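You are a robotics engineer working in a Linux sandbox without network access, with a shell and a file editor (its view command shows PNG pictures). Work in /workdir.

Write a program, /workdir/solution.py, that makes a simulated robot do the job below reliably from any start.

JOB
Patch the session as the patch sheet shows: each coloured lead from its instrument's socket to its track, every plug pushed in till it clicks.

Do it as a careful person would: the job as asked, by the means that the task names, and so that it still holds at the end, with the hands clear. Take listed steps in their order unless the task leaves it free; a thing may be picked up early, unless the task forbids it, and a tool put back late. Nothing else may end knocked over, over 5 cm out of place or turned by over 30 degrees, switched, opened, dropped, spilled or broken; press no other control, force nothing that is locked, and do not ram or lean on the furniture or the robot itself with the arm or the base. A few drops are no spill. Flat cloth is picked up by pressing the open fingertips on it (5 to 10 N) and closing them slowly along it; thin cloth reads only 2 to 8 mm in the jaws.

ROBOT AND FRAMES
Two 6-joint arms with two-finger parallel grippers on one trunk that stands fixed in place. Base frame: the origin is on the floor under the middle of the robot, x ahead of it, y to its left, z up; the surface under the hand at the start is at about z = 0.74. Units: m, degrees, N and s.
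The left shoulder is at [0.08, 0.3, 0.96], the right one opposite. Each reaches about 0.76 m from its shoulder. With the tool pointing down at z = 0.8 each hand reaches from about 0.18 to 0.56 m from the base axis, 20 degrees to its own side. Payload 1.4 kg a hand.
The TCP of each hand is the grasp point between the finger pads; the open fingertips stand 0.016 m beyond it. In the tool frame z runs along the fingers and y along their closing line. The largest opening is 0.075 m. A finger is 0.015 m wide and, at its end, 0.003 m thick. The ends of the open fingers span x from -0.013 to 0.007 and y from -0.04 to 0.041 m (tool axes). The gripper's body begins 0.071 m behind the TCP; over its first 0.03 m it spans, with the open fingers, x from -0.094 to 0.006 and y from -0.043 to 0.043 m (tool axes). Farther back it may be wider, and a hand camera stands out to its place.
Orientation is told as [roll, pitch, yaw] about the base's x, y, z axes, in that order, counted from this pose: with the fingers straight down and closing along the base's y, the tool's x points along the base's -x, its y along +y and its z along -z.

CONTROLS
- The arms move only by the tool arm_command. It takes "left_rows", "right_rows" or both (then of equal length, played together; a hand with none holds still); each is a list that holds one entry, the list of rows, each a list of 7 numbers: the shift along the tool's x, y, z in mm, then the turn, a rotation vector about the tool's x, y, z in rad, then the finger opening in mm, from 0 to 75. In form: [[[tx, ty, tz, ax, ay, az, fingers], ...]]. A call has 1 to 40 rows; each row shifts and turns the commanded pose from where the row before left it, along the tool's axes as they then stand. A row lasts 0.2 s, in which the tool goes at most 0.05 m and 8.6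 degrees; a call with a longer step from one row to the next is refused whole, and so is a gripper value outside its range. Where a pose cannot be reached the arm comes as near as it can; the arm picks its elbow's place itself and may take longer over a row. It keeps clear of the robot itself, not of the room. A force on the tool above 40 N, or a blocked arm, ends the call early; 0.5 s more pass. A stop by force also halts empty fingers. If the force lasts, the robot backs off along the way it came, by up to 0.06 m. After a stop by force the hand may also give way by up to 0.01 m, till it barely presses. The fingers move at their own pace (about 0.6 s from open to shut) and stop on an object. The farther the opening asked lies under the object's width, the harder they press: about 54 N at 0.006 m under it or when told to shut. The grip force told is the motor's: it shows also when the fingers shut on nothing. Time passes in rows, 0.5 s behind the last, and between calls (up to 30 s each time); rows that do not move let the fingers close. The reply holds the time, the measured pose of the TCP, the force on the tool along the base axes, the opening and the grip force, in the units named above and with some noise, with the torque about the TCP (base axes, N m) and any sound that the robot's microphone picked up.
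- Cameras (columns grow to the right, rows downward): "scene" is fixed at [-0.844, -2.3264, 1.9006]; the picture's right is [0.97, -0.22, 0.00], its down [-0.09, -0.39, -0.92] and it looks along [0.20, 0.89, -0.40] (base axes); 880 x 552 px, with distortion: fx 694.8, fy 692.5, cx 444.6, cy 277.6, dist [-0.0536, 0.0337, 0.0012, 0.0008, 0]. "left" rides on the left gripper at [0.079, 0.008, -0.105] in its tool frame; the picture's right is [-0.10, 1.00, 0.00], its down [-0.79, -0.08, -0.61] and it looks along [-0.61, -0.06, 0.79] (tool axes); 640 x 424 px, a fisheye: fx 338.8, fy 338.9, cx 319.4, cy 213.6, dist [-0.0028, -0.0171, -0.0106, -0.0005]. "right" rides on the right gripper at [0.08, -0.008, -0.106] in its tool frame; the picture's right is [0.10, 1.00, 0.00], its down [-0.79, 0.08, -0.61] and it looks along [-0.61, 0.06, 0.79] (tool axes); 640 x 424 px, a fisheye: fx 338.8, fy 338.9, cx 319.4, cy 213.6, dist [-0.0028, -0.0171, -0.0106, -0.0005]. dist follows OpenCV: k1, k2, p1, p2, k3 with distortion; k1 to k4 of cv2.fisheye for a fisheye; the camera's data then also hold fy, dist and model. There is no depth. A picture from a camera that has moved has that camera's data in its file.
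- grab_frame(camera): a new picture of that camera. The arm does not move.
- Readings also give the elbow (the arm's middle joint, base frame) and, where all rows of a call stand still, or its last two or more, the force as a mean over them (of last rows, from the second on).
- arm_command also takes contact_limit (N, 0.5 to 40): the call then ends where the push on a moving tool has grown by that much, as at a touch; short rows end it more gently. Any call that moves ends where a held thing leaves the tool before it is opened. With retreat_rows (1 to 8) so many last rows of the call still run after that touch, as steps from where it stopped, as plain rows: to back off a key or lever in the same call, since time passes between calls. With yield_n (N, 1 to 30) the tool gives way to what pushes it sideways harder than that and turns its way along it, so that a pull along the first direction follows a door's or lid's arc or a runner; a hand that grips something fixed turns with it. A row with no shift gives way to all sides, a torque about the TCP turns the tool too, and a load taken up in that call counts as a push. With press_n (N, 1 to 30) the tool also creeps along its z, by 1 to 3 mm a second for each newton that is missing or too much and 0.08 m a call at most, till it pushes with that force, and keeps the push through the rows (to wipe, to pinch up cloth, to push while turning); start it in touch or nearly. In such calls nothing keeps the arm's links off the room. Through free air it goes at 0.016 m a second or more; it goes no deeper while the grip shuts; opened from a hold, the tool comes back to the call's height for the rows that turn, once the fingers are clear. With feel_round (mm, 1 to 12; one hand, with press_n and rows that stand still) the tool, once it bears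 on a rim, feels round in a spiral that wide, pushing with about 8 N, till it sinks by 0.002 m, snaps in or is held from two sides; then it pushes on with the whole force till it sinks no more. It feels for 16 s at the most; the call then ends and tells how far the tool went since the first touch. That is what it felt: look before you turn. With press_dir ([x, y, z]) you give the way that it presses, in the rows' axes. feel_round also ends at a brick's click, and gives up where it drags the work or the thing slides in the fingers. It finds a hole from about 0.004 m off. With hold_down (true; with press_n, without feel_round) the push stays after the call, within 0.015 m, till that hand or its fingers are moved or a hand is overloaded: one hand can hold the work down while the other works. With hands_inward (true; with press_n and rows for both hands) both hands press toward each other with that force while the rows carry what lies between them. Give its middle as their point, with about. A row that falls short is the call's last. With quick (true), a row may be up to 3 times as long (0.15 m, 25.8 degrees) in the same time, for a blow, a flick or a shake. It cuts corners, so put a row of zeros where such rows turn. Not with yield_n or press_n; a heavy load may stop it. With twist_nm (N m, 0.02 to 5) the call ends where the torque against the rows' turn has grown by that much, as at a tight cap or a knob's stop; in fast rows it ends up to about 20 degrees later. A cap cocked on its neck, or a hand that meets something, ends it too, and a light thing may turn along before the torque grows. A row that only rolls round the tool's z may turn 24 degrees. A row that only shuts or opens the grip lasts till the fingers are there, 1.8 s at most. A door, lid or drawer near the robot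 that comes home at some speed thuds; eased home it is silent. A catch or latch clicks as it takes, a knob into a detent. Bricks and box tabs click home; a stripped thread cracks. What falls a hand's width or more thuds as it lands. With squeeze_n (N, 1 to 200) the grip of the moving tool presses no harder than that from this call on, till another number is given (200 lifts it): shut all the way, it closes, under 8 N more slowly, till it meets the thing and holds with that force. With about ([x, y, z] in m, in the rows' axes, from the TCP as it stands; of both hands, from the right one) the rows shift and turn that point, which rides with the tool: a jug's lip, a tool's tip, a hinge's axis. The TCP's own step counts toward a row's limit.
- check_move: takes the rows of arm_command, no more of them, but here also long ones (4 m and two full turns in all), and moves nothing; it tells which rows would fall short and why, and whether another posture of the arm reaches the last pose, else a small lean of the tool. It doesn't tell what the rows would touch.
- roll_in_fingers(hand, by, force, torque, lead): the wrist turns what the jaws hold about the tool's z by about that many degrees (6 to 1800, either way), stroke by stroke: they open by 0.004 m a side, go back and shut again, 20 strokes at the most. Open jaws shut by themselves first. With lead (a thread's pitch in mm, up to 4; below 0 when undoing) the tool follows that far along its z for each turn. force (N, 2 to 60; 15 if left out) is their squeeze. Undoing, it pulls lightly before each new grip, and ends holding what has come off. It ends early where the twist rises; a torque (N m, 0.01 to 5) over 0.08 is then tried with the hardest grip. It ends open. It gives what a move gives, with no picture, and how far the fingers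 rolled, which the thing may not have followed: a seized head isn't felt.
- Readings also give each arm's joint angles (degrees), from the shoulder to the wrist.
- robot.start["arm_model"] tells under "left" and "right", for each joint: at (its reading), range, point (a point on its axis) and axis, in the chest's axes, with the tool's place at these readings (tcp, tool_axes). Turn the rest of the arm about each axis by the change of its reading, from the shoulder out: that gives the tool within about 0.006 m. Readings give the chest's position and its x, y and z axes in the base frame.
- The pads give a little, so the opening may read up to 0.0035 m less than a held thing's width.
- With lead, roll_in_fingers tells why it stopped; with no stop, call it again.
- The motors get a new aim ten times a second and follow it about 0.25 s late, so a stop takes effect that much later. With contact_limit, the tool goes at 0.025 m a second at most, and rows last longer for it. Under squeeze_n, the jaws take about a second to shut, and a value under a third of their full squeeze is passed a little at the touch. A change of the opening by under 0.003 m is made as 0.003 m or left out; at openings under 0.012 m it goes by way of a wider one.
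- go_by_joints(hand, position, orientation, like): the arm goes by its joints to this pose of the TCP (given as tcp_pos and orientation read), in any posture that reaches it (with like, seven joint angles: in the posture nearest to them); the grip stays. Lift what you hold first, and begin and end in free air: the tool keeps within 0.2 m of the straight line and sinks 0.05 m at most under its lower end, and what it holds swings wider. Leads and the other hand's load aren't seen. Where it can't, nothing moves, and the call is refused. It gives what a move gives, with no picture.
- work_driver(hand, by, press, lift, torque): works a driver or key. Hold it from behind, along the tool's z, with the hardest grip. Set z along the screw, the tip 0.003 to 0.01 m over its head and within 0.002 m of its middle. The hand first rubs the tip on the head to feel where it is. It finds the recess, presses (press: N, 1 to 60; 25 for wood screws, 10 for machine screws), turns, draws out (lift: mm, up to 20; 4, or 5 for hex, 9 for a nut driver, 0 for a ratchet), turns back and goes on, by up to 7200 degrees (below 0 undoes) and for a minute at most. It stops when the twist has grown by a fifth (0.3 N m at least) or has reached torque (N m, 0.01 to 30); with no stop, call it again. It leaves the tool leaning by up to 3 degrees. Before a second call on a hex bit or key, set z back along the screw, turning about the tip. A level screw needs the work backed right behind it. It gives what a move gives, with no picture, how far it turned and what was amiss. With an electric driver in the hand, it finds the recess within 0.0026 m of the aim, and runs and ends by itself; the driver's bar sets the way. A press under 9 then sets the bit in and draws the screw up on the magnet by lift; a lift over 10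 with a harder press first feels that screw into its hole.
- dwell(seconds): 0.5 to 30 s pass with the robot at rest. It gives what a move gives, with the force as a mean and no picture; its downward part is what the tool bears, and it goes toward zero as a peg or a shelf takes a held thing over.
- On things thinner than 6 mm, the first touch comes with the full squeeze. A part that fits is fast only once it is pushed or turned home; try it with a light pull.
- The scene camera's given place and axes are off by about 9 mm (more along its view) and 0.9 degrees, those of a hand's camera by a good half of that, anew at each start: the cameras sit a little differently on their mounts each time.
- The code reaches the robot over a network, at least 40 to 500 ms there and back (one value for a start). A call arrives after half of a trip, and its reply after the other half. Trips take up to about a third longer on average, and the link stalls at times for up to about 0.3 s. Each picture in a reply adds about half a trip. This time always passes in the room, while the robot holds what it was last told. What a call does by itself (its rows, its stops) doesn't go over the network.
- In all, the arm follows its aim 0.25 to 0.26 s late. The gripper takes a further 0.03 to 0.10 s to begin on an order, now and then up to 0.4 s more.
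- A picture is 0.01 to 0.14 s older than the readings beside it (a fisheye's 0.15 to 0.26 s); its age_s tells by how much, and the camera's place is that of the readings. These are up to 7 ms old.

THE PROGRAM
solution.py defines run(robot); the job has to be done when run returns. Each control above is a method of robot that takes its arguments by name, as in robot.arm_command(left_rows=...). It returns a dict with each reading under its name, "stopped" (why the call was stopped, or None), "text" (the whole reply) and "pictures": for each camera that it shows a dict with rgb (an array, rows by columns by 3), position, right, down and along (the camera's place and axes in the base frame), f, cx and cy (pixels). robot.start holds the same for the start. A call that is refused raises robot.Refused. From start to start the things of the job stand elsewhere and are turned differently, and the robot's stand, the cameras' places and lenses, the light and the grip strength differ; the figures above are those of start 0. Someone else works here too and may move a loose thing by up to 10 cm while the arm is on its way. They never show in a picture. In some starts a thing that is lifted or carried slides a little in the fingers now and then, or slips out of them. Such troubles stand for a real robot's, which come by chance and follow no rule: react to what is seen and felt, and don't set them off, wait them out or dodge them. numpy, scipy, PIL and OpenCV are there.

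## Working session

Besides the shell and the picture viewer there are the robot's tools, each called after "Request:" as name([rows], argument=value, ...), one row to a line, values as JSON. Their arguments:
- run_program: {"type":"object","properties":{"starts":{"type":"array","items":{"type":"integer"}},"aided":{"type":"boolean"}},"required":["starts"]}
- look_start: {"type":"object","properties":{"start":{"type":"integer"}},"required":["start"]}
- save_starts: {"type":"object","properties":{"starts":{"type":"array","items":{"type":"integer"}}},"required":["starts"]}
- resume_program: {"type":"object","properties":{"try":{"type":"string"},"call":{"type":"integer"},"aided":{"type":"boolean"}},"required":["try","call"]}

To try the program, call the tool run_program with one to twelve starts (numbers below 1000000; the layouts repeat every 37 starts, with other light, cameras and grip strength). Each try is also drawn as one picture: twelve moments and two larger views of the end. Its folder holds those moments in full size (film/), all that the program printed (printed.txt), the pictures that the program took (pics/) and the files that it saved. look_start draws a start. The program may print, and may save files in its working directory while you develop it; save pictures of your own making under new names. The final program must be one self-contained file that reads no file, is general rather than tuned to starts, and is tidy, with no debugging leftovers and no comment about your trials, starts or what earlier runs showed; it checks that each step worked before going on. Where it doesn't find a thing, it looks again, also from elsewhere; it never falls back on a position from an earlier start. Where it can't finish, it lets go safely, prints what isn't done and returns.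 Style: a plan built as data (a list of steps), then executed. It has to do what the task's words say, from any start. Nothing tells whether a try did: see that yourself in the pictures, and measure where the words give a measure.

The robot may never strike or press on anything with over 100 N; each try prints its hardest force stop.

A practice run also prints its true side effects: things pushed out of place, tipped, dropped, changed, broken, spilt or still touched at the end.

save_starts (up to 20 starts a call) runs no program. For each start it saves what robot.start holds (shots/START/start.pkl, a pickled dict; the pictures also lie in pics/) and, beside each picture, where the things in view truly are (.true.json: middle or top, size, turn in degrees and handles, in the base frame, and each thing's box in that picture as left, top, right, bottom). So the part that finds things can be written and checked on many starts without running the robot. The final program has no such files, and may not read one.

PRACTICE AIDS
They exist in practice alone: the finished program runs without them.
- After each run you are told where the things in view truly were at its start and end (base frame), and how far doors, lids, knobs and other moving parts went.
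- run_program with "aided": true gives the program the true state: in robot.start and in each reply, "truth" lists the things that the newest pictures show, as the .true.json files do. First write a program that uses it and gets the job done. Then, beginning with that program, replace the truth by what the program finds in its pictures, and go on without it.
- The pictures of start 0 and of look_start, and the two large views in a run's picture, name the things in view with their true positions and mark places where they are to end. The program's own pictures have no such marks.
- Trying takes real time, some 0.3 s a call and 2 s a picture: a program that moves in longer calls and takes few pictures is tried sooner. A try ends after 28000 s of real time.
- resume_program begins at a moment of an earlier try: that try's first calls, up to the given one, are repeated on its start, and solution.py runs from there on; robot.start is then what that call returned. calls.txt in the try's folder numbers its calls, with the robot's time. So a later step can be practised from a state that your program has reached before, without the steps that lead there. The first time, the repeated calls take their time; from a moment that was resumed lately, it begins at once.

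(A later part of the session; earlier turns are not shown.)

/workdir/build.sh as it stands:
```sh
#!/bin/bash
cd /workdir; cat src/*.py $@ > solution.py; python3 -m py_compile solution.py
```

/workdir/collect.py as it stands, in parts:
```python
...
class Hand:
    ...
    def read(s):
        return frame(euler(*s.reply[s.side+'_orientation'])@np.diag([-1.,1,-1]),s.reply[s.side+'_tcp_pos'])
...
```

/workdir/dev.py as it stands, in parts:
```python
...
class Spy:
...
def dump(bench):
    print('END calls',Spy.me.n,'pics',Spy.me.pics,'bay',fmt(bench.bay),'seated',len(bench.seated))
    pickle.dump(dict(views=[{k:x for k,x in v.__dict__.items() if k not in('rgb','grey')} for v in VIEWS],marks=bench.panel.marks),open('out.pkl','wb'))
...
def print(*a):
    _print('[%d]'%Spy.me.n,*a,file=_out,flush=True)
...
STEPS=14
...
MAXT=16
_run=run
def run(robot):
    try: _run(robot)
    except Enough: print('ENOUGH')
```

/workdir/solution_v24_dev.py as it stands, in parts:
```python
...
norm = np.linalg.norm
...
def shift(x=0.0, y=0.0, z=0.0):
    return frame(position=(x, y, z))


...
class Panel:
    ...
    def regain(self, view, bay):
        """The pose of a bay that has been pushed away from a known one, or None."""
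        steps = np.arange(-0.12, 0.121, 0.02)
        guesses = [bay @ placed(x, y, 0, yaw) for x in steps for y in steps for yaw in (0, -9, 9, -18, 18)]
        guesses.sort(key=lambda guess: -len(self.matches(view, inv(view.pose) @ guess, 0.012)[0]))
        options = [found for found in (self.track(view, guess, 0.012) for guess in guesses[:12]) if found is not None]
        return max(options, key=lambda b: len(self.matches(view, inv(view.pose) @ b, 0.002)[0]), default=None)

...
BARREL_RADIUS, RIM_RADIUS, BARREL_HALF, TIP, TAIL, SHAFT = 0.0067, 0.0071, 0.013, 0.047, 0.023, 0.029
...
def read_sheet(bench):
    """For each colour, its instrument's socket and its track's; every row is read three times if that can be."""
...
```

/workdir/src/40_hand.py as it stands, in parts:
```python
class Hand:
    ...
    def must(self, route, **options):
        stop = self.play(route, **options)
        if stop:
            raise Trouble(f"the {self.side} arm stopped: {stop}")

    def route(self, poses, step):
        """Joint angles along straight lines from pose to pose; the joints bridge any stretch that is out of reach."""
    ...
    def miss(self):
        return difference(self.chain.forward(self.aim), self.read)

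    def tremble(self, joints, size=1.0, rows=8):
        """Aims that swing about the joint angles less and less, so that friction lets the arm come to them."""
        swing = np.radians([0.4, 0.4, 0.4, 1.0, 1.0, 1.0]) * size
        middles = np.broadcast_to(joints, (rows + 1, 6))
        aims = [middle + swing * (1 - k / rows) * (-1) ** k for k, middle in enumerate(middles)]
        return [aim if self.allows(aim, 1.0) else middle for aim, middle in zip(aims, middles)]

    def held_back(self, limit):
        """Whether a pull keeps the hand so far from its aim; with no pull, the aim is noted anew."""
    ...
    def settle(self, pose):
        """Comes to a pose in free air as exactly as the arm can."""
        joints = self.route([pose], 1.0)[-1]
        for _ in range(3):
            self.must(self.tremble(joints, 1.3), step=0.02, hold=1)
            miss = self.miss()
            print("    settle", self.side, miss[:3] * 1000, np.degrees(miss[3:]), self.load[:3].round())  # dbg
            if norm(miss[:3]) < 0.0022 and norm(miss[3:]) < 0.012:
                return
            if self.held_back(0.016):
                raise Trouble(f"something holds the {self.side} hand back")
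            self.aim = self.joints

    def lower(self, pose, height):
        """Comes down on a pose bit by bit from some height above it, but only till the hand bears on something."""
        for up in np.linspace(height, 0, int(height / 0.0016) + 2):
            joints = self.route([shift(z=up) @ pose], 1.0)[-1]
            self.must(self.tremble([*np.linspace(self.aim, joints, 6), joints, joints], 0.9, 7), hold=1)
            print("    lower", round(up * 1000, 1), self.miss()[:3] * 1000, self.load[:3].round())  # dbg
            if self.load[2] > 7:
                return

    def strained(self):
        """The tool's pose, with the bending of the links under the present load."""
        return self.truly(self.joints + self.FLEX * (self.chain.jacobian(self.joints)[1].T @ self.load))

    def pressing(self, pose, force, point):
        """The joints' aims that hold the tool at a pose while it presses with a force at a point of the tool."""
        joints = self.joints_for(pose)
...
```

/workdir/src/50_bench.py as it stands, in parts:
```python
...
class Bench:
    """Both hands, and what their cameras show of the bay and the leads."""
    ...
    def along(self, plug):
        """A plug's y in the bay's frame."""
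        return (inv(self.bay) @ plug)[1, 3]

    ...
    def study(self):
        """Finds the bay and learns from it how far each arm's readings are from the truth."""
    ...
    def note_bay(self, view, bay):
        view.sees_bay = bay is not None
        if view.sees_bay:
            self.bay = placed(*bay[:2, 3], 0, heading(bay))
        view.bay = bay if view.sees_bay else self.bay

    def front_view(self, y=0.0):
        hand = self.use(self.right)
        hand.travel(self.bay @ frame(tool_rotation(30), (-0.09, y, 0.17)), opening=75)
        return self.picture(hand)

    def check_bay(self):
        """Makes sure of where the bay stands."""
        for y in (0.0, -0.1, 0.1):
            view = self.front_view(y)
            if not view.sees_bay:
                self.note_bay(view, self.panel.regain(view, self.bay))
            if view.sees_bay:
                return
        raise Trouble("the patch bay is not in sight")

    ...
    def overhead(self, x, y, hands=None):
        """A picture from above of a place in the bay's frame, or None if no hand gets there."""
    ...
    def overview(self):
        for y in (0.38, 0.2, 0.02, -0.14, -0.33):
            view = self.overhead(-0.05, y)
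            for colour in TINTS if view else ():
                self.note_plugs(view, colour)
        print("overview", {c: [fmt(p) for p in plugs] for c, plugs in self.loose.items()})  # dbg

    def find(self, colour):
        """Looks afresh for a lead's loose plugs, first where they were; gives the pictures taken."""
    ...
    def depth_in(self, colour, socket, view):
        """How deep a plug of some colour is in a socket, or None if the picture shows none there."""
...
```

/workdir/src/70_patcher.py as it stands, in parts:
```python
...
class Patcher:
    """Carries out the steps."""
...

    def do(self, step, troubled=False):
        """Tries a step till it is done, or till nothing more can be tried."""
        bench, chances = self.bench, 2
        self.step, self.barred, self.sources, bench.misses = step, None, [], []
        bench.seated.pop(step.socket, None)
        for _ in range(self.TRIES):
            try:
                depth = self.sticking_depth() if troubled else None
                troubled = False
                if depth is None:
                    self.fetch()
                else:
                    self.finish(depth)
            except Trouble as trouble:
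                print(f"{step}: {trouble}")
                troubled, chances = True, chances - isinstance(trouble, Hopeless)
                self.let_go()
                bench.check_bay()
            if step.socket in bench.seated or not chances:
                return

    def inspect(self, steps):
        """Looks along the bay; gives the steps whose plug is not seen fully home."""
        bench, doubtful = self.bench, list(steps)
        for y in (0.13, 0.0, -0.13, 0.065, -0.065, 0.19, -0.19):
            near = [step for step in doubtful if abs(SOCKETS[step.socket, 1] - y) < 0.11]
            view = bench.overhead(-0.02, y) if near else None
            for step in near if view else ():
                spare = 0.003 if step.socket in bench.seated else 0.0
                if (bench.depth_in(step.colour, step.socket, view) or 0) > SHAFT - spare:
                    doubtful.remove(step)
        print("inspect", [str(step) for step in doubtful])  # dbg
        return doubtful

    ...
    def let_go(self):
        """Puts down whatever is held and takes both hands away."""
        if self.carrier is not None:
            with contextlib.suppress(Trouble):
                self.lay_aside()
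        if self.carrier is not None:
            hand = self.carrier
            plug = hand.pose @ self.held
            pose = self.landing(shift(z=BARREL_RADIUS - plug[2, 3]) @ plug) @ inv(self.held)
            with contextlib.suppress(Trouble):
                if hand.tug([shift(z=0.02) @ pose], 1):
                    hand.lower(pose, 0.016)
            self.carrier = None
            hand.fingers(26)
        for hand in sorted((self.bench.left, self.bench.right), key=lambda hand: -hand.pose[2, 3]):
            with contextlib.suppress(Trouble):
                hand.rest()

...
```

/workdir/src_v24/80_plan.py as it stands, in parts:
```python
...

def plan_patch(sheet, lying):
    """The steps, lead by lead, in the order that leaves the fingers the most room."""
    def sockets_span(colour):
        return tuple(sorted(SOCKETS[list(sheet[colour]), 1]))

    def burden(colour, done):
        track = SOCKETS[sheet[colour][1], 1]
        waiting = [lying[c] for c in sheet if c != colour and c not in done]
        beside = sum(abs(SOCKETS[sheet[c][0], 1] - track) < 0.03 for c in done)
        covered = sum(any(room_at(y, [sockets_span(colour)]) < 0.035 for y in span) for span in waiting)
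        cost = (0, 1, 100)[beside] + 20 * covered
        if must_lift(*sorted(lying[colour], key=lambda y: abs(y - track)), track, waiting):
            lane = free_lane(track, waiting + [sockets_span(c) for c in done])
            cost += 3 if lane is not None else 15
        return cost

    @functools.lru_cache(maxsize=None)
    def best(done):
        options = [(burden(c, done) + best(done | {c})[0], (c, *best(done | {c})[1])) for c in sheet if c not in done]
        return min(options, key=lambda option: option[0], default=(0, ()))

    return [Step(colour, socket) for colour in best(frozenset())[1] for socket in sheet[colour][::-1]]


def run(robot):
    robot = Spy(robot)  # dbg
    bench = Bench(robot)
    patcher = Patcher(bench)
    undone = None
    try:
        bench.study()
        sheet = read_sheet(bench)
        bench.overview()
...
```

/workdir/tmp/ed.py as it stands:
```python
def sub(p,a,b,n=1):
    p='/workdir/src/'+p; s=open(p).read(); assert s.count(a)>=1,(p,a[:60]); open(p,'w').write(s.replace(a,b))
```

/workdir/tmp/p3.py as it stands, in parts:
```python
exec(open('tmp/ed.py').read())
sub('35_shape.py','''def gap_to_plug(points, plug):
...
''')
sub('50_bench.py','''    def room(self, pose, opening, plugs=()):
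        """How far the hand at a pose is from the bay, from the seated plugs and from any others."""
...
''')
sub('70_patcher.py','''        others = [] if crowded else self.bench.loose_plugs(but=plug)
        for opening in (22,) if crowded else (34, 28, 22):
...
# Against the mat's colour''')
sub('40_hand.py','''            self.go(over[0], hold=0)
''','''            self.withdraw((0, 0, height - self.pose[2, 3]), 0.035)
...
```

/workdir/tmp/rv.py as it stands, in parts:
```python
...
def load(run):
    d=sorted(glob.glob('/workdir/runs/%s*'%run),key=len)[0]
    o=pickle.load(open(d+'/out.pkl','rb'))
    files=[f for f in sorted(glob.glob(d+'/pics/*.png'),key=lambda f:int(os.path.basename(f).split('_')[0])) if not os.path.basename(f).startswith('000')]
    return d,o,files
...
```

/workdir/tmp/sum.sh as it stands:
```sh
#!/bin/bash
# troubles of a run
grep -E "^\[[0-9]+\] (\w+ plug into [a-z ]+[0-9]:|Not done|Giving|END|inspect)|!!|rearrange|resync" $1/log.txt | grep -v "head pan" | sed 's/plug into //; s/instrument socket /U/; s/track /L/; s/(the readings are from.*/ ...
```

```bash
cd /workdir && cat > tmp/p4.py <<'EOF'
exec(open('tmp/ed.py').read())
sub('40_hand.py','''            if self.held_back(0.016):
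''','''            if norm(self.load[:3]) > 12 or self.held_back(0.016):
''')
sub('40_hand.py','''        for up in np.linspace(height, 0, int(height / 0.0016) + 2):
            joints = self.route([shift(z=up) @ pose], 1.0)[-1]
            self.must(self.tremble([*np.linspace(self.aim, joints, 6), joints, joints], 0.9, 7), hold=1)
            print("    lower", round(up * 1000, 1), self.miss()[:3] * 1000, self.load[:3].round())  # dbg
            if self.load[2] > 7:
                return
''','''        for up in np.linspace(height, 0, int(height / 0.0016) + 2):
            self.creep(shift(z=up) @ pose)
            print("    lower", round(up * 1000, 1), self.miss()[:3] * 1000, self.load[:3].round())  # dbg
            if self.load[2] > 14:
                return self.creep(shift(z=up + 0.0012) @ pose)
            if self.load[2] > 7:
                break
        return None

    def creep(self, pose):
        joints = self.route([pose], 1.0)[-1]
        self.must(self.tremble([*np.linspace(self.aim, joints, 6), joints, joints], 0.9, 7), hold=1)
''')
sub('40_hand.py','''            if self.load[2] > 14:
                return self.creep(shift(z=up + 0.0012) @ pose)
            if self.load[2] > 7:
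                break
        return None
''','''            if self.load[2] > 7:
                break
        if self.load[2] > 14:
            self.creep(shift(z=up + 0.0012) @ pose)
''')
sub('50_bench.py','''            view = self.front_view(y)
            if not view.sees_bay:
                self.note_bay(view, self.panel.regain(view, self.bay))
            if view.sees_bay:
                return
''','''            with contextlib.suppress(Trouble):
                view = self.front_view(y)
                if not view.sees_bay:
                    self.note_bay(view, self.panel.regain(view, self.bay))
                if view.sees_bay:
                    return
''')
sub('70_patcher.py','''    def do(self, step, troubled=False):''','''    def carry_out(self, plan):
        """Does the steps in order, then again those that the pictures do not show done; gives what is left."""
        undone = plan
        try:
            for again in (False, True, True):
                for step in undone:
                    self.do(step, again)
                undone = self.inspect(plan)
                if not undone:
                    break
        except Trouble as trouble:
            print("Giving up:", trouble)
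            undone = [step for step in plan if step.socket not in self.bench.seated]
        return undone

    def do(self, step, troubled):''')
sub('70_patcher.py','''            view = bench.overhead(-0.02, y) if near else None
            for step in near if view else ():
                spare = 0.003 if step.socket in bench.seated else 0.0
                if (bench.depth_in(step.colour, step.socket, view) or 0) > SHAFT - spare:
                    doubtful.remove(step)
''','''            with contextlib.suppress(Trouble):
                view = bench.overhead(-0.02, y) if near else None
                for step in near if view else ():
                    spare = 0.003 if step.socket in bench.seated else 0.0
                    if (bench.depth_in(step.colour, step.socket, view) or 0) > SHAFT - spare:
                        doubtful.remove(step)
''')
s=open('src/80_plan.py').read()
s=s[:s.index('def run(robot):')]+'''def make_plan(bench):
    """Measures the bay, reads the sheet and finds the leads; gives the list of steps."""
    bench.study()
    sheet = read_sheet(bench)
    bench.overview()
    lying = {}
    for colour in sheet:
        if len(bench.loose[colour]) < 2:
            with contextlib.suppress(Trouble):
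                bench.find(colour)
        places = [bench.along(plug) for plug in bench.loose[colour]] or [math.inf]
        lying[colour] = (min(places), max(places))
    return order_steps(sheet, lying)


def run(robot):
    bench = Bench(robot)
    patcher = Patcher(bench)
    undone = ["the whole patch"]
    for _ in range(2):
        try:
            plan = make_plan(bench)
        except Trouble as trouble:
            print("No plan:", trouble)
        else:
            undone = patcher.carry_out(plan)
            break
    patcher.let_go()
    for step in undone:
        print("Not done:", step)
    if not undone:
        print("Done: every plug is home.")
'''
s=s.replace('def plan_patch(','def order_steps(')
open('src/80_plan.py','w').write(s)
d=open('dev.py').read()
d=d[:d.index('_run=run')]+'''_run=run
_order=order_steps
def order_steps(*a):
    plan=_order(*a); print("plan", [(s.colour, s.socket) for s in plan]); return plan[:STEPS]
def run(robot):
    try: _run(Spy(robot))
    except Enough: print('ENOUGH')
    finally: dump(Patcher.me.bench)
'''
open('dev.py','w').write(d)
EOF
python3 tmp/p4.py; sed -n '/def settle/,/def strained/p' src/40_hand.py; grep -n "def study" -A 14 src/50_bench.py
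```

```text
    def settle(self, pose):
        """Comes to a pose in free air as exactly as the arm can."""
        joints = self.route([pose], 1.0)[-1]
        for _ in range(3):
            self.must(self.tremble(joints, 1.3), step=0.02, hold=1)
            miss = self.miss()
            print("    settle", self.side, miss[:3] * 1000, np.degrees(miss[3:]), self.load[:3].round())  # dbg
            if norm(miss[:3]) < 0.0022 and norm(miss[3:]) < 0.012:
                return
            if norm(self.load[:3]) > 12 or self.held_back(0.016):
                raise Trouble(f"something holds the {self.side} hand back")
            self.aim = self.joints

    def lower(self, pose, height):
        """Comes down on a pose bit by bit from some height above it, but only till the hand bears on something."""
        for up in np.linspace(height, 0, int(height / 0.0016) + 2):
            self.creep(shift(z=up) @ pose)
            print("    lower", round(up * 1000, 1), self.miss()[:3] * 1000, self.load[:3].round())  # dbg
            if self.load[2] > 7:
                break
        if self.load[2] > 14:
            self.creep(shift(z=up + 0.0012) @ pose)

    def creep(self, pose):
        joints = self.route([pose], 1.0)[-1]
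        self.must(self.tremble([*np.linspace(self.aim, joints, 6), joints, joints], 0.9, 7), hold=1)

    def strained(self):
69:    def study(self):
70-        """Finds the bay and learns from it how far each arm's readings are from the truth."""
71-        for _ in range(3):
72-            self.panel, self.bay = Panel(), np.eye(4)
73-            self.find_bay()
74-            if not self.survey(self.right):
75-                continue
76-            self.panel.learn(self.right.sightings)
77-            if self.survey(self.left) and self.front_view().sees_bay and norm(self.bay[:2, 3]) < 0.006:
78-                return
79-        raise Trouble("the patch bay cannot be measured")
80-
81-    def find_bay(self):
82-        hand = self.use(self.right)
83-        for x, y, z, lean, yaw in self.SEARCH:
```

```bash
cd /workdir && ./build.sh dev.py && python3 -c "import solution" && rm -rf src_v25 && cp -r src src_v25
```

```text
(no output)
```

Request:
run_program(starts=[145,133,1001,2002,3003,4004,5005,6006,7007,8008,9009,10010])

```text
start 145: the program ran to its end; ended at 1732 s after 678 calls; force stops 0; side effects: none; picture: runs/027_start145/film.png
truly, at the start (base frame, m): red jack lead middle [0.39, 0.018, 0.751]; red jack plug middle [0.494, 0.031, 0.755], turned -95.0 degrees; red jack plug middle [0.49, -0.013, 0.755], turned -95.0 degrees; orange jack lead middle [0.398, -0.595, 0.751]; orange jack plug middle [0.5, -0.573, 0.755], turned -90.0 degrees; orange jack plug middle [0.5, -0.617, 0.755], turned -90.0 degrees; yellow jack lead middle [0.338, -0.14, 0.751]; yellow jack plug middle [0.44, -0.118, 0.755], turned -90.0 degrees; yellow jack plug middle [0.44, -0.162, 0.755], turned -90.0 degrees; green jack lead middle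 [0.338, -0.38, 0.751]; green jack plug middle [0.44, -0.358, 0.755], turned -90.0 degrees; green jack plug middle [0.44, -0.402, 0.755], turned -90.0 degrees; blue jack lead middle [0.399, 0.11, 0.751]; blue jack plug middle [0.502, 0.123, 0.755], turned -95.0 degrees; blue jack plug middle [0.498, 0.079, 0.755], turned -95.0 degrees; purple jack lead middle [0.398, -0.69, 0.751]
truly, at the end (base frame, m): red jack lead middle [0.402, -0.157, 0.791]; red jack plug middle [0.502, -0.123, 0.824], turned -90.0 degrees; red jack plug middle [0.501, -0.198, 0.782], turned -90.0 degrees; orange jack lead middle [0.404, -0.159, 0.795]; orange jack plug middle [0.502, -0.173, 0.824], turned -91.0 degrees; orange jack plug middle [0.502, -0.148, 0.782], turned -90.0 degrees; yellow jack lead middle [0.403, -0.26, 0.794]; yellow jack plug middle [0.501, -0.273, 0.824], turned -91.0 degrees; yellow jack plug middle [0.502, -0.248, 0.782], turned -90.0 degrees; green jack lead middle [0.401, -0.361, 0.793]; green jack plug middle [0.501, -0.323, 0.824], turned -90.0 degrees; green jack plug middle [0.5, -0.398, 0.782], turned -90.0 degrees; blue jack lead middle [0.407, -0.339, 0.794]; blue jack plug middle [0.5, -0.373, 0.824], turned -91.0 degrees; blue jack plug middle [0.501, -0.298, 0.782], turned -90.0 degrees; purple jack lead middle [0.407, -0.452, 0.795]

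start 133: the program ran to its end; ended at 2012 s after 756 calls; force stops 0; side effects: none; picture: runs/027_start133/film.png
truly, at the start (base frame, m): red jack lead middle [0.284, 0.059, 0.751]; red jack plug middle [0.387, 0.076, 0.755], turned -92.0 degrees; red jack plug middle [0.385, 0.033, 0.755], turned -92.0 degrees; orange jack lead middle [0.298, -0.545, 0.751]; orange jack plug middle [0.4, -0.523, 0.755], turned -90.0 degrees; orange jack plug middle [0.4, -0.567, 0.755], turned -90.0 degrees; yellow jack lead middle [0.238, -0.09, 0.751]; yellow jack plug middle [0.34, -0.068, 0.755], turned -90.0 degrees; yellow jack plug middle [0.34, -0.112, 0.755], turned -90.0 degrees; green jack lead middle [0.238, -0.33, 0.751]; green jack plug middle [0.34, -0.308, 0.755], turned -90.0 degrees; green jack plug middle [0.34, -0.352, 0.755], turned -90.0 degrees; blue jack lead middle [0.287, 0.151, 0.751]; blue jack plug middle [0.39, 0.168, 0.755], turned -92.0 degrees; blue jack plug middle [0.389, 0.124, 0.755], turned -92.0 degrees; purple jack lead middle [0.298, -0.64, 0.751]
truly, at the end (base frame, m): red jack lead middle [0.304, -0.107, 0.79]; red jack plug middle [0.403, -0.073, 0.824], turned -90.0 degrees; red jack plug middle [0.403, -0.148, 0.782], turned -90.0 degrees; orange jack lead middle [0.304, -0.109, 0.796]; orange jack plug middle [0.403, -0.123, 0.824], turned -91.0 degrees; orange jack plug middle [0.402, -0.098, 0.782], turned -90.0 degrees; yellow jack lead middle [0.304, -0.21, 0.794]; yellow jack plug middle [0.402, -0.223, 0.824], turned -90.0 degrees; yellow jack plug middle [0.403, -0.198, 0.782], turned -90.0 degrees; green jack lead middle [0.302, -0.311, 0.793]; green jack plug middle [0.401, -0.273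, 0.824], turned -90.0 degrees; green jack plug middle [0.402, -0.348, 0.782], turned -90.0 degrees; blue jack lead middle [0.308, -0.289, 0.792]; blue jack plug middle [0.401, -0.323, 0.824], turned -91.0 degrees; blue jack plug middle [0.402, -0.248, 0.782], turned -90.0 degrees; purple jack lead middle [0.306, -0.4, 0.796]

start 1001: the program ran to its end; ended at 1597 s after 606 calls; force stops 0; side effects: none; picture: runs/027_start1001/film.png
truly, at the start (base frame, m): red jack lead middle [0.364, 0.113, 0.751]; red jack plug middle [0.467, 0.126, 0.755], turned -95.0 degrees; red jack plug middle [0.463, 0.082, 0.755], turned -95.0 degrees; orange jack lead middle [0.398, -0.496, 0.751]; orange jack plug middle [0.5, -0.473, 0.755], turned -90.0 degrees; orange jack plug middle [0.5, -0.517, 0.755], turned -90.0 degrees; yellow jack lead middle [0.338, -0.041, 0.751]; yellow jack plug middle [0.44, -0.018, 0.755], turned -90.0 degrees; yellow jack plug middle [0.44, -0.062, 0.755], turned -90.0 degrees; green jack lead middle [0.338, -0.28, 0.751]; green jack plug middle [0.44, -0.258, 0.755], turned -90.0 degrees; green jack plug middle [0.44, -0.302, 0.755], turned -90.0 degrees; blue jack lead middle [0.372, 0.205, 0.751]; blue jack plug middle [0.475, 0.218, 0.755], turned -95.0 degrees; blue jack plug middle [0.471, 0.174, 0.755], turned -95.0 degrees; purple jack lead middle [0.398, -0.591, 0.751]
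truly, at the end (base frame, m): red jack lead middle [0.402, -0.057, 0.791]; red jack plug middle [0.501, -0.023, 0.824], turned -90.0 degrees; red jack plug middle [0.501, -0.098, 0.782], turned -90.0 degrees; orange jack lead middle [0.404, -0.061, 0.794]; orange jack plug middle [0.501, -0.073, 0.824], turned -91.0 degrees; orange jack plug middle [0.502, -0.048, 0.782], turned -90.0 degrees; yellow jack lead middle [0.403, -0.161, 0.794]; yellow jack plug middle [0.501, -0.173, 0.824], turned -91.0 degrees; yellow jack plug middle [0.501, -0.148, 0.782], turned -90.0 degrees; green jack lead middle [0.402, -0.262, 0.793]; green jack plug middle [0.501, -0.223, 0.824], turned -90.0 degrees; green jack plug middle [0.501, -0.298, 0.782], turned -90.0 degrees; blue jack lead middle [0.408, -0.239, 0.793]; blue jack plug middle [0.501, -0.273, 0.824], turned -91.0 degrees; blue jack plug middle [0.502, -0.198, 0.782], turned -90.0 degrees; purple jack lead middle [0.406, -0.356, 0.796]

start 2002: the program ran to its end; ended at 1965 s after 697 calls; force stops 0; side effects: none; picture: runs/027_start2002/film.png
truly, at the start (base frame, m): red jack lead middle [0.376, 0.161, 0.751]; red jack plug middle [0.479, 0.179, 0.755], turned -93.0 degrees; red jack plug middle [0.477, 0.135, 0.755], turned -92.0 degrees; orange jack lead middle [0.398, -0.445, 0.751]; orange jack plug middle [0.5, -0.423, 0.755], turned -90.0 degrees; orange jack plug middle [0.5, -0.467, 0.755], turned -90.0 degrees; yellow jack lead middle [0.338, 0.01, 0.751]; yellow jack plug middle [0.44, 0.032, 0.755], turned -90.0 degrees; yellow jack plug middle [0.44, -0.012, 0.755], turned -90.0 degrees; green jack lead middle [0.338, -0.23, 0.751]; green jack plug middle [0.44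, -0.208, 0.755], turned -90.0 degrees; green jack plug middle [0.44, -0.252, 0.755], turned -90.0 degrees; blue jack lead middle [0.38, 0.253, 0.751]; blue jack plug middle [0.483, 0.27, 0.755], turned -93.0 degrees; blue jack plug middle [0.481, 0.227, 0.755], turned -92.0 degrees; purple jack lead middle [0.398, -0.54, 0.751]
truly, at the end (base frame, m): red jack lead middle [0.406, -0.008, 0.79]; red jack plug middle [0.505, 0.026, 0.824], turned -90.0 degrees; red jack plug middle [0.505, -0.049, 0.782], turned -90.0 degrees; orange jack lead middle [0.406, -0.011, 0.795]; orange jack plug middle [0.504, -0.024, 0.824], turned -91.0 degrees; orange jack plug middle [0.505, 0.001, 0.782], turned -90.0 degrees; yellow jack lead middle [0.406, -0.112, 0.793]; yellow jack plug middle [0.503, -0.124, 0.824], turned -91.0 degrees; yellow jack plug middle [0.505, -0.099, 0.782], turned -90.0 degrees; green jack lead middle [0.404, -0.212, 0.794]; green jack plug middle [0.504, -0.174, 0.824], turned -90.0 degrees; green jack plug middle [0.504, -0.249, 0.782], turned -90.0 degrees; blue jack lead middle [0.411, -0.188, 0.793]; blue jack plug middle [0.504, -0.224, 0.824], turned -91.0 degrees; blue jack plug middle [0.504, -0.149, 0.782], turned -90.0 degrees; purple jack lead middle [0.41, -0.307, 0.794]

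start 3003: the program ran to its end; ended at 1856 s after 640 calls; force stops 0; side effects: none; picture: runs/027_start3003/film.png
truly, at the start (base frame, m): red jack lead middle [0.376, 0.117, 0.751]; red jack plug middle [0.479, 0.134, 0.755], turned -93.0 degrees; red jack plug middle [0.477, 0.09, 0.755], turned -93.0 degrees; orange jack lead middle [0.398, -0.496, 0.751]; orange jack plug middle [0.5, -0.473, 0.755], turned -90.0 degrees; orange jack plug middle [0.5, -0.517, 0.755], turned -90.0 degrees; yellow jack lead middle [0.338, -0.041, 0.751]; yellow jack plug middle [0.44, -0.018, 0.755], turned -90.0 degrees; yellow jack plug middle [0.44, -0.062, 0.755], turned -90.0 degrees; green jack lead middle [0.338, -0.28, 0.751]; green jack plug middle [0.44, -0.258, 0.755], turned -90.0 degrees; green jack plug middle [0.44, -0.302, 0.755], turned -90.0 degrees; blue jack lead middle [0.381, 0.209, 0.751]; blue jack plug middle [0.484, 0.226, 0.755], turned -93.0 degrees; blue jack plug middle [0.482, 0.182, 0.755], turned -93.0 degrees; purple jack lead middle [0.398, -0.591, 0.751]
truly, at the end (base frame, m): red jack lead middle [0.405, -0.058, 0.791]; red jack plug middle [0.504, -0.023, 0.824], turned -90.0 degrees; red jack plug middle [0.504, -0.098, 0.782], turned -90.0 degrees; orange jack lead middle [0.406, -0.06, 0.794]; orange jack plug middle [0.503, -0.073, 0.824], turned -91.0 degrees; orange jack plug middle [0.503, -0.048, 0.782], turned -90.0 degrees; yellow jack lead middle [0.405, -0.161, 0.794]; yellow jack plug middle [0.503, -0.173, 0.824], turned -91.0 degrees; yellow jack plug middle [0.503, -0.148, 0.782], turned -90.0 degrees; green jack lead middle [0.403, -0.262, 0.793]; green jack plug middle [0.503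, -0.223, 0.824], turned -90.0 degrees; green jack plug middle [0.502, -0.298, 0.782], turned -90.0 degrees; blue jack lead middle [0.409, -0.24, 0.794]; blue jack plug middle [0.502, -0.273, 0.824], turned -91.0 degrees; blue jack plug middle [0.503, -0.198, 0.782], turned -90.0 degrees; purple jack lead middle [0.407, -0.351, 0.796]

start 4004: the program ran to its end; ended at 1707 s after 659 calls; force stops 0; side effects: none; picture: runs/027_start4004/film.png
truly, at the start (base frame, m): red jack lead middle [0.383, 0.099, 0.751]; red jack plug middle [0.485, 0.121, 0.755], turned -90.0 degrees; red jack plug middle [0.485, 0.077, 0.755], turned -90.0 degrees; orange jack lead middle [0.398, -0.495, 0.751]; orange jack plug middle [0.5, -0.473, 0.755], turned -90.0 degrees; orange jack plug middle [0.5, -0.517, 0.755], turned -90.0 degrees; yellow jack lead middle [0.338, -0.04, 0.751]; yellow jack plug middle [0.44, -0.018, 0.755], turned -90.0 degrees; yellow jack plug middle [0.44, -0.062, 0.755], turned -90.0 degrees; green jack lead middle [0.338, -0.28, 0.751]; green jack plug middle [0.44, -0.258, 0.755], turned -90.0 degrees; green jack plug middle [0.44, -0.302, 0.755], turned -90.0 degrees; blue jack lead middle [0.383, 0.192, 0.751]; blue jack plug middle [0.485, 0.213, 0.755], turned -90.0 degrees; blue jack plug middle [0.485, 0.169, 0.755], turned -90.0 degrees; purple jack lead middle [0.398, -0.59, 0.751]
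truly, at the end (base frame, m): red jack lead middle [0.403, -0.058, 0.791]; red jack plug middle [0.502, -0.023, 0.824], turned -90.0 degrees; red jack plug middle [0.502, -0.098, 0.782], turned -90.0 degrees; orange jack lead middle [0.404, -0.062, 0.794]; orange jack plug middle [0.502, -0.073, 0.824], turned -91.0 degrees; orange jack plug middle [0.501, -0.048, 0.782], turned -90.0 degrees; yellow jack lead middle [0.402, -0.16, 0.794]; yellow jack plug middle [0.5, -0.173, 0.824], turned -90.0 degrees; yellow jack plug middle [0.501, -0.148, 0.782], turned -90.0 degrees; green jack lead middle [0.401, -0.262, 0.793]; green jack plug middle [0.5, -0.223, 0.824], turned -90.0 degrees; green jack plug middle [0.5, -0.298, 0.782], turned -90.0 degrees; blue jack lead middle [0.409, -0.24, 0.792]; blue jack plug middle [0.502, -0.273, 0.824], turned -91.0 degrees; blue jack plug middle [0.502, -0.198, 0.782], turned -90.0 degrees; purple jack lead middle [0.406, -0.349, 0.799]

start 5005: the program ran to its end; ended at 1926 s after 705 calls; force stops 1, the hardest at 40 N; side effects: none; picture: runs/027_start5005/film.png
truly, at the start (base frame, m): red jack lead middle [0.267, 0.204, 0.751]; red jack plug middle [0.367, 0.23, 0.755], turned -87.0 degrees; red jack plug middle [0.369, 0.187, 0.755], turned -87.0 degrees; orange jack lead middle [0.298, -0.396, 0.751]; orange jack plug middle [0.4, -0.373, 0.755], turned -90.0 degrees; orange jack plug middle [0.4, -0.417, 0.755], turned -90.0 degrees; yellow jack lead middle [0.238, 0.059, 0.751]; yellow jack plug middle [0.34, 0.082, 0.755], turned -90.0 degrees; yellow jack plug middle [0.34, 0.038, 0.755], turned -90.0 degrees; green jack lead middle [0.238, -0.18, 0.751]; green jack plug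 middle [0.34, -0.158, 0.755], turned -90.0 degrees; green jack plug middle [0.34, -0.202, 0.755], turned -90.0 degrees; blue jack lead middle [0.262, 0.296, 0.751]; blue jack plug middle [0.363, 0.322, 0.755], turned -87.0 degrees; blue jack plug middle [0.365, 0.278, 0.755], turned -87.0 degrees; purple jack lead middle [0.298, -0.491, 0.751]
truly, at the end (base frame, m): red jack lead middle [0.301, 0.042, 0.79]; red jack plug middle [0.4, 0.077, 0.824], turned -90.0 degrees; red jack plug middle [0.401, 0.002, 0.782], turned -90.0 degrees; orange jack lead middle [0.302, 0.04, 0.795]; orange jack plug middle [0.401, 0.027, 0.824], turned -91.0 degrees; orange jack plug middle [0.4, 0.052, 0.782], turned -90.0 degrees; yellow jack lead middle [0.302, -0.061, 0.794]; yellow jack plug middle [0.4, -0.073, 0.824], turned -90.0 degrees; yellow jack plug middle [0.4, -0.048, 0.782], turned -90.0 degrees; green jack lead middle [0.3, -0.162, 0.793]; green jack plug middle [0.399, -0.123, 0.824], turned -90.0 degrees; green jack plug middle [0.4, -0.198, 0.782], turned -90.0 degrees; blue jack lead middle [0.307, -0.139, 0.793]; blue jack plug middle [0.399, -0.173, 0.824], turned -91.0 degrees; blue jack plug middle [0.4, -0.098, 0.782], turned -90.0 degrees; purple jack lead middle [0.306, -0.258, 0.795]

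start 6006: the program ran to its end; ended at 1994 s after 738 calls; force stops 0; side effects: none; picture: runs/027_start6006/film.png
truly, at the start (base frame, m): red jack lead middle [0.278, 0.01, 0.751]; red jack plug middle [0.38, 0.032, 0.755], turned -90.0 degrees; red jack plug middle [0.38, -0.012, 0.755], turned -89.0 degrees; orange jack lead middle [0.298, -0.595, 0.751]; orange jack plug middle [0.4, -0.573, 0.755], turned -90.0 degrees; orange jack plug middle [0.4, -0.617, 0.755], turned -90.0 degrees; yellow jack lead middle [0.238, -0.14, 0.751]; yellow jack plug middle [0.34, -0.118, 0.755], turned -90.0 degrees; yellow jack plug middle [0.34, -0.162, 0.755], turned -90.0 degrees; green jack lead middle [0.238, -0.38, 0.751]; green jack plug middle [0.34, -0.358, 0.755], turned -90.0 degrees; green jack plug middle [0.34, -0.402, 0.755], turned -90.0 degrees; blue jack lead middle [0.277, 0.102, 0.751]; blue jack plug middle [0.379, 0.124, 0.755], turned -90.0 degrees; blue jack plug middle [0.379, 0.08, 0.755], turned -89.0 degrees; purple jack lead middle [0.298, -0.69, 0.751]
truly, at the end (base frame, m): red jack lead middle [0.302, -0.157, 0.79]; red jack plug middle [0.401, -0.123, 0.824], turned -90.0 degrees; red jack plug middle [0.401, -0.198, 0.782], turned -90.0 degrees; orange jack lead middle [0.304, -0.159, 0.796]; orange jack plug middle [0.402, -0.173, 0.824], turned -91.0 degrees; orange jack plug middle [0.402, -0.148, 0.782], turned -90.0 degrees; yellow jack lead middle [0.303, -0.261, 0.794]; yellow jack plug middle [0.401, -0.273, 0.824], turned -91.0 degrees; yellow jack plug middle [0.402, -0.248, 0.782], turned -90.0 degrees; green jack lead middle [0.3, -0.361, 0.792]; green jack plug middle [0.401, -0.323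, 0.824], turned -90.0 degrees; green jack plug middle [0.4, -0.398, 0.782], turned -90.0 degrees; blue jack lead middle [0.307, -0.338, 0.794]; blue jack plug middle [0.4, -0.373, 0.824], turned -91.0 degrees; blue jack plug middle [0.401, -0.298, 0.782], turned -90.0 degrees; purple jack lead middle [0.306, -0.45, 0.796]

start 7007: the program ran to its end; ended at 1583 s after 635 calls; force stops 0; side effects: none; picture: runs/027_start7007/film.png
truly, at the start (base frame, m): red jack lead middle [0.379, 0.118, 0.751]; red jack plug middle [0.481, 0.139, 0.755], turned -91.0 degrees; red jack plug middle [0.481, 0.095, 0.755], turned -90.0 degrees; orange jack lead middle [0.398, -0.495, 0.751]; orange jack plug middle [0.5, -0.473, 0.755], turned -90.0 degrees; orange jack plug middle [0.5, -0.517, 0.755], turned -90.0 degrees; yellow jack lead middle [0.338, -0.04, 0.751]; yellow jack plug middle [0.44, -0.018, 0.755], turned -90.0 degrees; yellow jack plug middle [0.44, -0.062, 0.755], turned -90.0 degrees; green jack lead middle [0.338, -0.28, 0.751]; green jack plug middle [0.44, -0.258, 0.755], turned -90.0 degrees; green jack plug middle [0.44, -0.302, 0.755], turned -90.0 degrees; blue jack lead middle [0.38, 0.21, 0.751]; blue jack plug middle [0.482, 0.231, 0.755], turned -91.0 degrees; blue jack plug middle [0.482, 0.187, 0.755], turned -90.0 degrees; purple jack lead middle [0.398, -0.59, 0.751]
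truly, at the end (base frame, m): red jack lead middle [0.403, -0.057, 0.79]; red jack plug middle [0.502, -0.023, 0.824], turned -90.0 degrees; red jack plug middle [0.502, -0.098, 0.782], turned -90.0 degrees; orange jack lead middle [0.403, -0.059, 0.796]; orange jack plug middle [0.502, -0.073, 0.824], turned -91.0 degrees; orange jack plug middle [0.502, -0.048, 0.782], turned -90.0 degrees; yellow jack lead middle [0.404, -0.161, 0.794]; yellow jack plug middle [0.501, -0.173, 0.824], turned -91.0 degrees; yellow jack plug middle [0.502, -0.148, 0.782], turned -90.0 degrees; green jack lead middle [0.401, -0.261, 0.793]; green jack plug middle [0.501, -0.223, 0.824], turned -90.0 degrees; green jack plug middle [0.501, -0.298, 0.782], turned -90.0 degrees; blue jack lead middle [0.408, -0.239, 0.794]; blue jack plug middle [0.5, -0.273, 0.824], turned -91.0 degrees; blue jack plug middle [0.501, -0.198, 0.782], turned -90.0 degrees; purple jack lead middle [0.407, -0.349, 0.796]

start 8008: the program ran to its end; ended at 1949 s after 733 calls; force stops 0; side effects: none; picture: runs/027_start8008/film.png
truly, at the start (base frame, m): red jack lead middle [0.321, 0.168, 0.751]; red jack plug middle [0.424, 0.179, 0.755], turned -96.0 degrees; red jack plug middle [0.42, 0.135, 0.755], turned -96.0 degrees; orange jack lead middle [0.348, -0.446, 0.751]; orange jack plug middle [0.45, -0.423, 0.755], turned -90.0 degrees; orange jack plug middle [0.45, -0.467, 0.755], turned -90.0 degrees; yellow jack lead middle [0.288, 0.009, 0.751]; yellow jack plug middle [0.39, 0.032, 0.755], turned -90.0 degrees; yellow jack plug middle [0.39, -0.012, 0.755], turned -90.0 degrees; green jack lead middle [0.288, -0.23, 0.751]; green jack plug middle [0.39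, -0.208, 0.755], turned -90.0 degrees; green jack plug middle [0.39, -0.252, 0.755], turned -90.0 degrees; blue jack lead middle [0.33, 0.259, 0.751]; blue jack plug middle [0.434, 0.27, 0.755], turned -96.0 degrees; blue jack plug middle [0.429, 0.226, 0.755], turned -96.0 degrees; purple jack lead middle [0.348, -0.541, 0.751]
truly, at the end (base frame, m): red jack lead middle [0.354, -0.008, 0.791]; red jack plug middle [0.454, 0.027, 0.824], turned -90.0 degrees; red jack plug middle [0.454, -0.048, 0.782], turned -90.0 degrees; orange jack lead middle [0.356, -0.011, 0.794]; orange jack plug middle [0.454, -0.023, 0.824], turned -91.0 degrees; orange jack plug middle [0.453, 0.001, 0.782], turned -90.0 degrees; yellow jack lead middle [0.355, -0.111, 0.794]; yellow jack plug middle [0.453, -0.123, 0.824], turned -90.0 degrees; yellow jack plug middle [0.453, -0.099, 0.782], turned -90.0 degrees; green jack lead middle [0.354, -0.211, 0.794]; green jack plug middle [0.454, -0.173, 0.824], turned -90.0 degrees; green jack plug middle [0.454, -0.248, 0.782], turned -90.0 degrees; blue jack lead middle [0.36, -0.188, 0.794]; blue jack plug middle [0.453, -0.223, 0.824], turned -91.0 degrees; blue jack plug middle [0.454, -0.149, 0.782], turned -90.0 degrees; purple jack lead middle [0.359, -0.301, 0.798]

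start 9009: the program ran to its end; ended at 1888 s after 661 calls; force stops 0; side effects: none; picture: runs/027_start9009/film.png
truly, at the start (base frame, m): red jack lead middle [0.348, 0.196, 0.751]; red jack plug middle [0.45, 0.218, 0.755], turned -90.0 degrees; red jack plug middle [0.45, 0.174, 0.755], turned -90.0 degrees; orange jack lead middle [0.348, -0.396, 0.751]; orange jack plug middle [0.45, -0.373, 0.755], turned -90.0 degrees; orange jack plug middle [0.45, -0.417, 0.755], turned -90.0 degrees; yellow jack lead middle [0.288, 0.059, 0.751]; yellow jack plug middle [0.39, 0.082, 0.755], turned -90.0 degrees; yellow jack plug middle [0.39, 0.038, 0.755], turned -90.0 degrees; green jack lead middle [0.288, -0.18, 0.751]; green jack plug middle [0.39, -0.158, 0.755], turned -90.0 degrees; green jack plug middle [0.39, -0.202, 0.755], turned -90.0 degrees; blue jack lead middle [0.348, 0.288, 0.751]; blue jack plug middle [0.45, 0.31, 0.755], turned -90.0 degrees; blue jack plug middle [0.45, 0.266, 0.755], turned -90.0 degrees; purple jack lead middle [0.348, -0.491, 0.751]
truly, at the end (base frame, m): red jack lead middle [0.352, 0.043, 0.791]; red jack plug middle [0.452, 0.077, 0.824], turned -90.0 degrees; red jack plug middle [0.451, 0.002, 0.782], turned -90.0 degrees; orange jack lead middle [0.353, 0.04, 0.796]; orange jack plug middle [0.452, 0.027, 0.824], turned -91.0 degrees; orange jack plug middle [0.451, 0.052, 0.782], turned -90.0 degrees; yellow jack lead middle [0.354, -0.061, 0.794]; yellow jack plug middle [0.452, -0.073, 0.824], turned -90.0 degrees; yellow jack plug middle [0.452, -0.048, 0.782], turned -90.0 degrees; green jack lead middle [0.351, -0.161, 0.793]; green jack plug middle [0.452, -0.123, 0.824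], turned -90.0 degrees; green jack plug middle [0.451, -0.198, 0.782], turned -90.0 degrees; blue jack lead middle [0.359, -0.139, 0.795]; blue jack plug middle [0.452, -0.173, 0.824], turned -91.0 degrees; blue jack plug middle [0.452, -0.098, 0.782], turned -90.0 degrees; purple jack lead middle [0.358, -0.258, 0.794]

start 10010: the program ran to its end; ended at 1782 s after 641 calls; force stops 0; side effects: none; picture: runs/027_start10010/film.png
truly, at the start (base frame, m): red jack lead middle [0.393, 0.114, 0.751]; red jack plug middle [0.496, 0.131, 0.755], turned -93.0 degrees; red jack plug middle [0.494, 0.087, 0.755], turned -93.0 degrees; orange jack lead middle [0.398, -0.496, 0.751]; orange jack plug middle [0.5, -0.473, 0.755], turned -90.0 degrees; orange jack plug middle [0.5, -0.517, 0.755], turned -90.0 degrees; yellow jack lead middle [0.338, -0.041, 0.751]; yellow jack plug middle [0.44, -0.018, 0.755], turned -90.0 degrees; yellow jack plug middle [0.44, -0.062, 0.755], turned -90.0 degrees; green jack lead middle [0.338, -0.28, 0.751]; green jack plug middle [0.44, -0.258, 0.755], turned -90.0 degrees; green jack plug middle [0.44, -0.302, 0.755], turned -90.0 degrees; blue jack lead middle [0.397, 0.206, 0.751]; blue jack plug middle [0.501, 0.223, 0.755], turned -93.0 degrees; blue jack plug middle [0.498, 0.179, 0.755], turned -93.0 degrees; purple jack lead middle [0.398, -0.591, 0.751]
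truly, at the end (base frame, m): red jack lead middle [0.403, -0.057, 0.79]; red jack plug middle [0.502, -0.023, 0.824], turned -90.0 degrees; red jack plug middle [0.502, -0.098, 0.782], turned -90.0 degrees; orange jack lead middle [0.403, -0.059, 0.795]; orange jack plug middle [0.502, -0.073, 0.824], turned -91.0 degrees; orange jack plug middle [0.502, -0.048, 0.782], turned -90.0 degrees; yellow jack lead middle [0.404, -0.161, 0.794]; yellow jack plug middle [0.502, -0.173, 0.824], turned -91.0 degrees; yellow jack plug middle [0.501, -0.148, 0.782], turned -90.0 degrees; green jack lead middle [0.402, -0.263, 0.793]; green jack plug middle [0.502, -0.223, 0.824], turned -90.0 degrees; green jack plug middle [0.501, -0.298, 0.782], turned -90.0 degrees; blue jack lead middle [0.409, -0.24, 0.793]; blue jack plug middle [0.502, -0.273, 0.824], turned -91.0 degrees; blue jack plug middle [0.502, -0.198, 0.782], turned -90.0 degrees; purple jack lead middle [0.406, -0.35, 0.798]
```

```bash
cd /workdir; ls runs | tail -30; for r in runs/027_*; do echo == $r; tmp/sum.sh $r 150 | grep -v rearrange; done
```

```text
025_start44
025_start47
025_start49
025_start55
025_start59
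025_start63
026_start100
026_start71
026_start78
026_start80
026_start81
026_start82
026_start83
026_start84
026_start85
026_start86
026_start90
026_start96
027_start1001
027_start10010
027_start133
027_start145
027_start2002
027_start3003
027_start4004
027_start5005
027_start6006
027_start7007
027_start8008
027_start9009
== runs/027_start1001
[605] inspect []
[606] END calls 606 pics 101 bay (7, 0, 0) seated 14
== runs/027_start10010
[640] inspect []
[641] END calls 641 pics 113 bay (7, 0, 0) seated 14
== runs/027_start133
[755] inspect []
[756] END calls 756 pics 113 bay (8, -1, 0) seated 14
== runs/027_start145
[453] orange U2: the fingers did not close on the plug's barrel
[677] inspect []
[678] END calls 678 pics 114 bay (7, 0, 0) seated 14
== runs/027_start2002
[452] orange U2: the fingers did not close on the plug's barrel
[696] inspect []
[697] END calls 697 pics 111 bay (10, -1, 0) seated 14
== runs/027_start3003
[639] inspect []
[640] END calls 640 pics 105 bay (9, -1, 0) seated 14
== runs/027_start4004
[658] inspect []
[659] END calls 659 pics 105 bay (7, 0, 0) seated 14
== runs/027_start5005
[83]     !! stopped in row 2 (right hand): force at 40 N 
[704] inspect []
[705] END calls 705 pics 108 bay (5, -1, 0) seated 14
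== runs/027_start6006
[195] blue U6: the fingers did not close on the plug's barrel
[410] red U1: the free hand cannot hold the bay
[737] inspect []
[738] END calls 738 pics 120 bay (7, 0, 0) seated 14
== runs/027_start7007
[634] inspect []
[635] END calls 635 pics 104 bay (6, 0, 0) seated 14
== runs/027_start8008
[236] blue U6: the plug does not find its socket
[732] inspect []
[733] END calls 733 pics 115 bay (9, -1, 0) seated 14
== runs/027_start9009
[513] white U8: the plug has slid in the fingers
[660] inspect []
[661] END calls 661 pics 112 bay (7, 0, 0) seated 14
```

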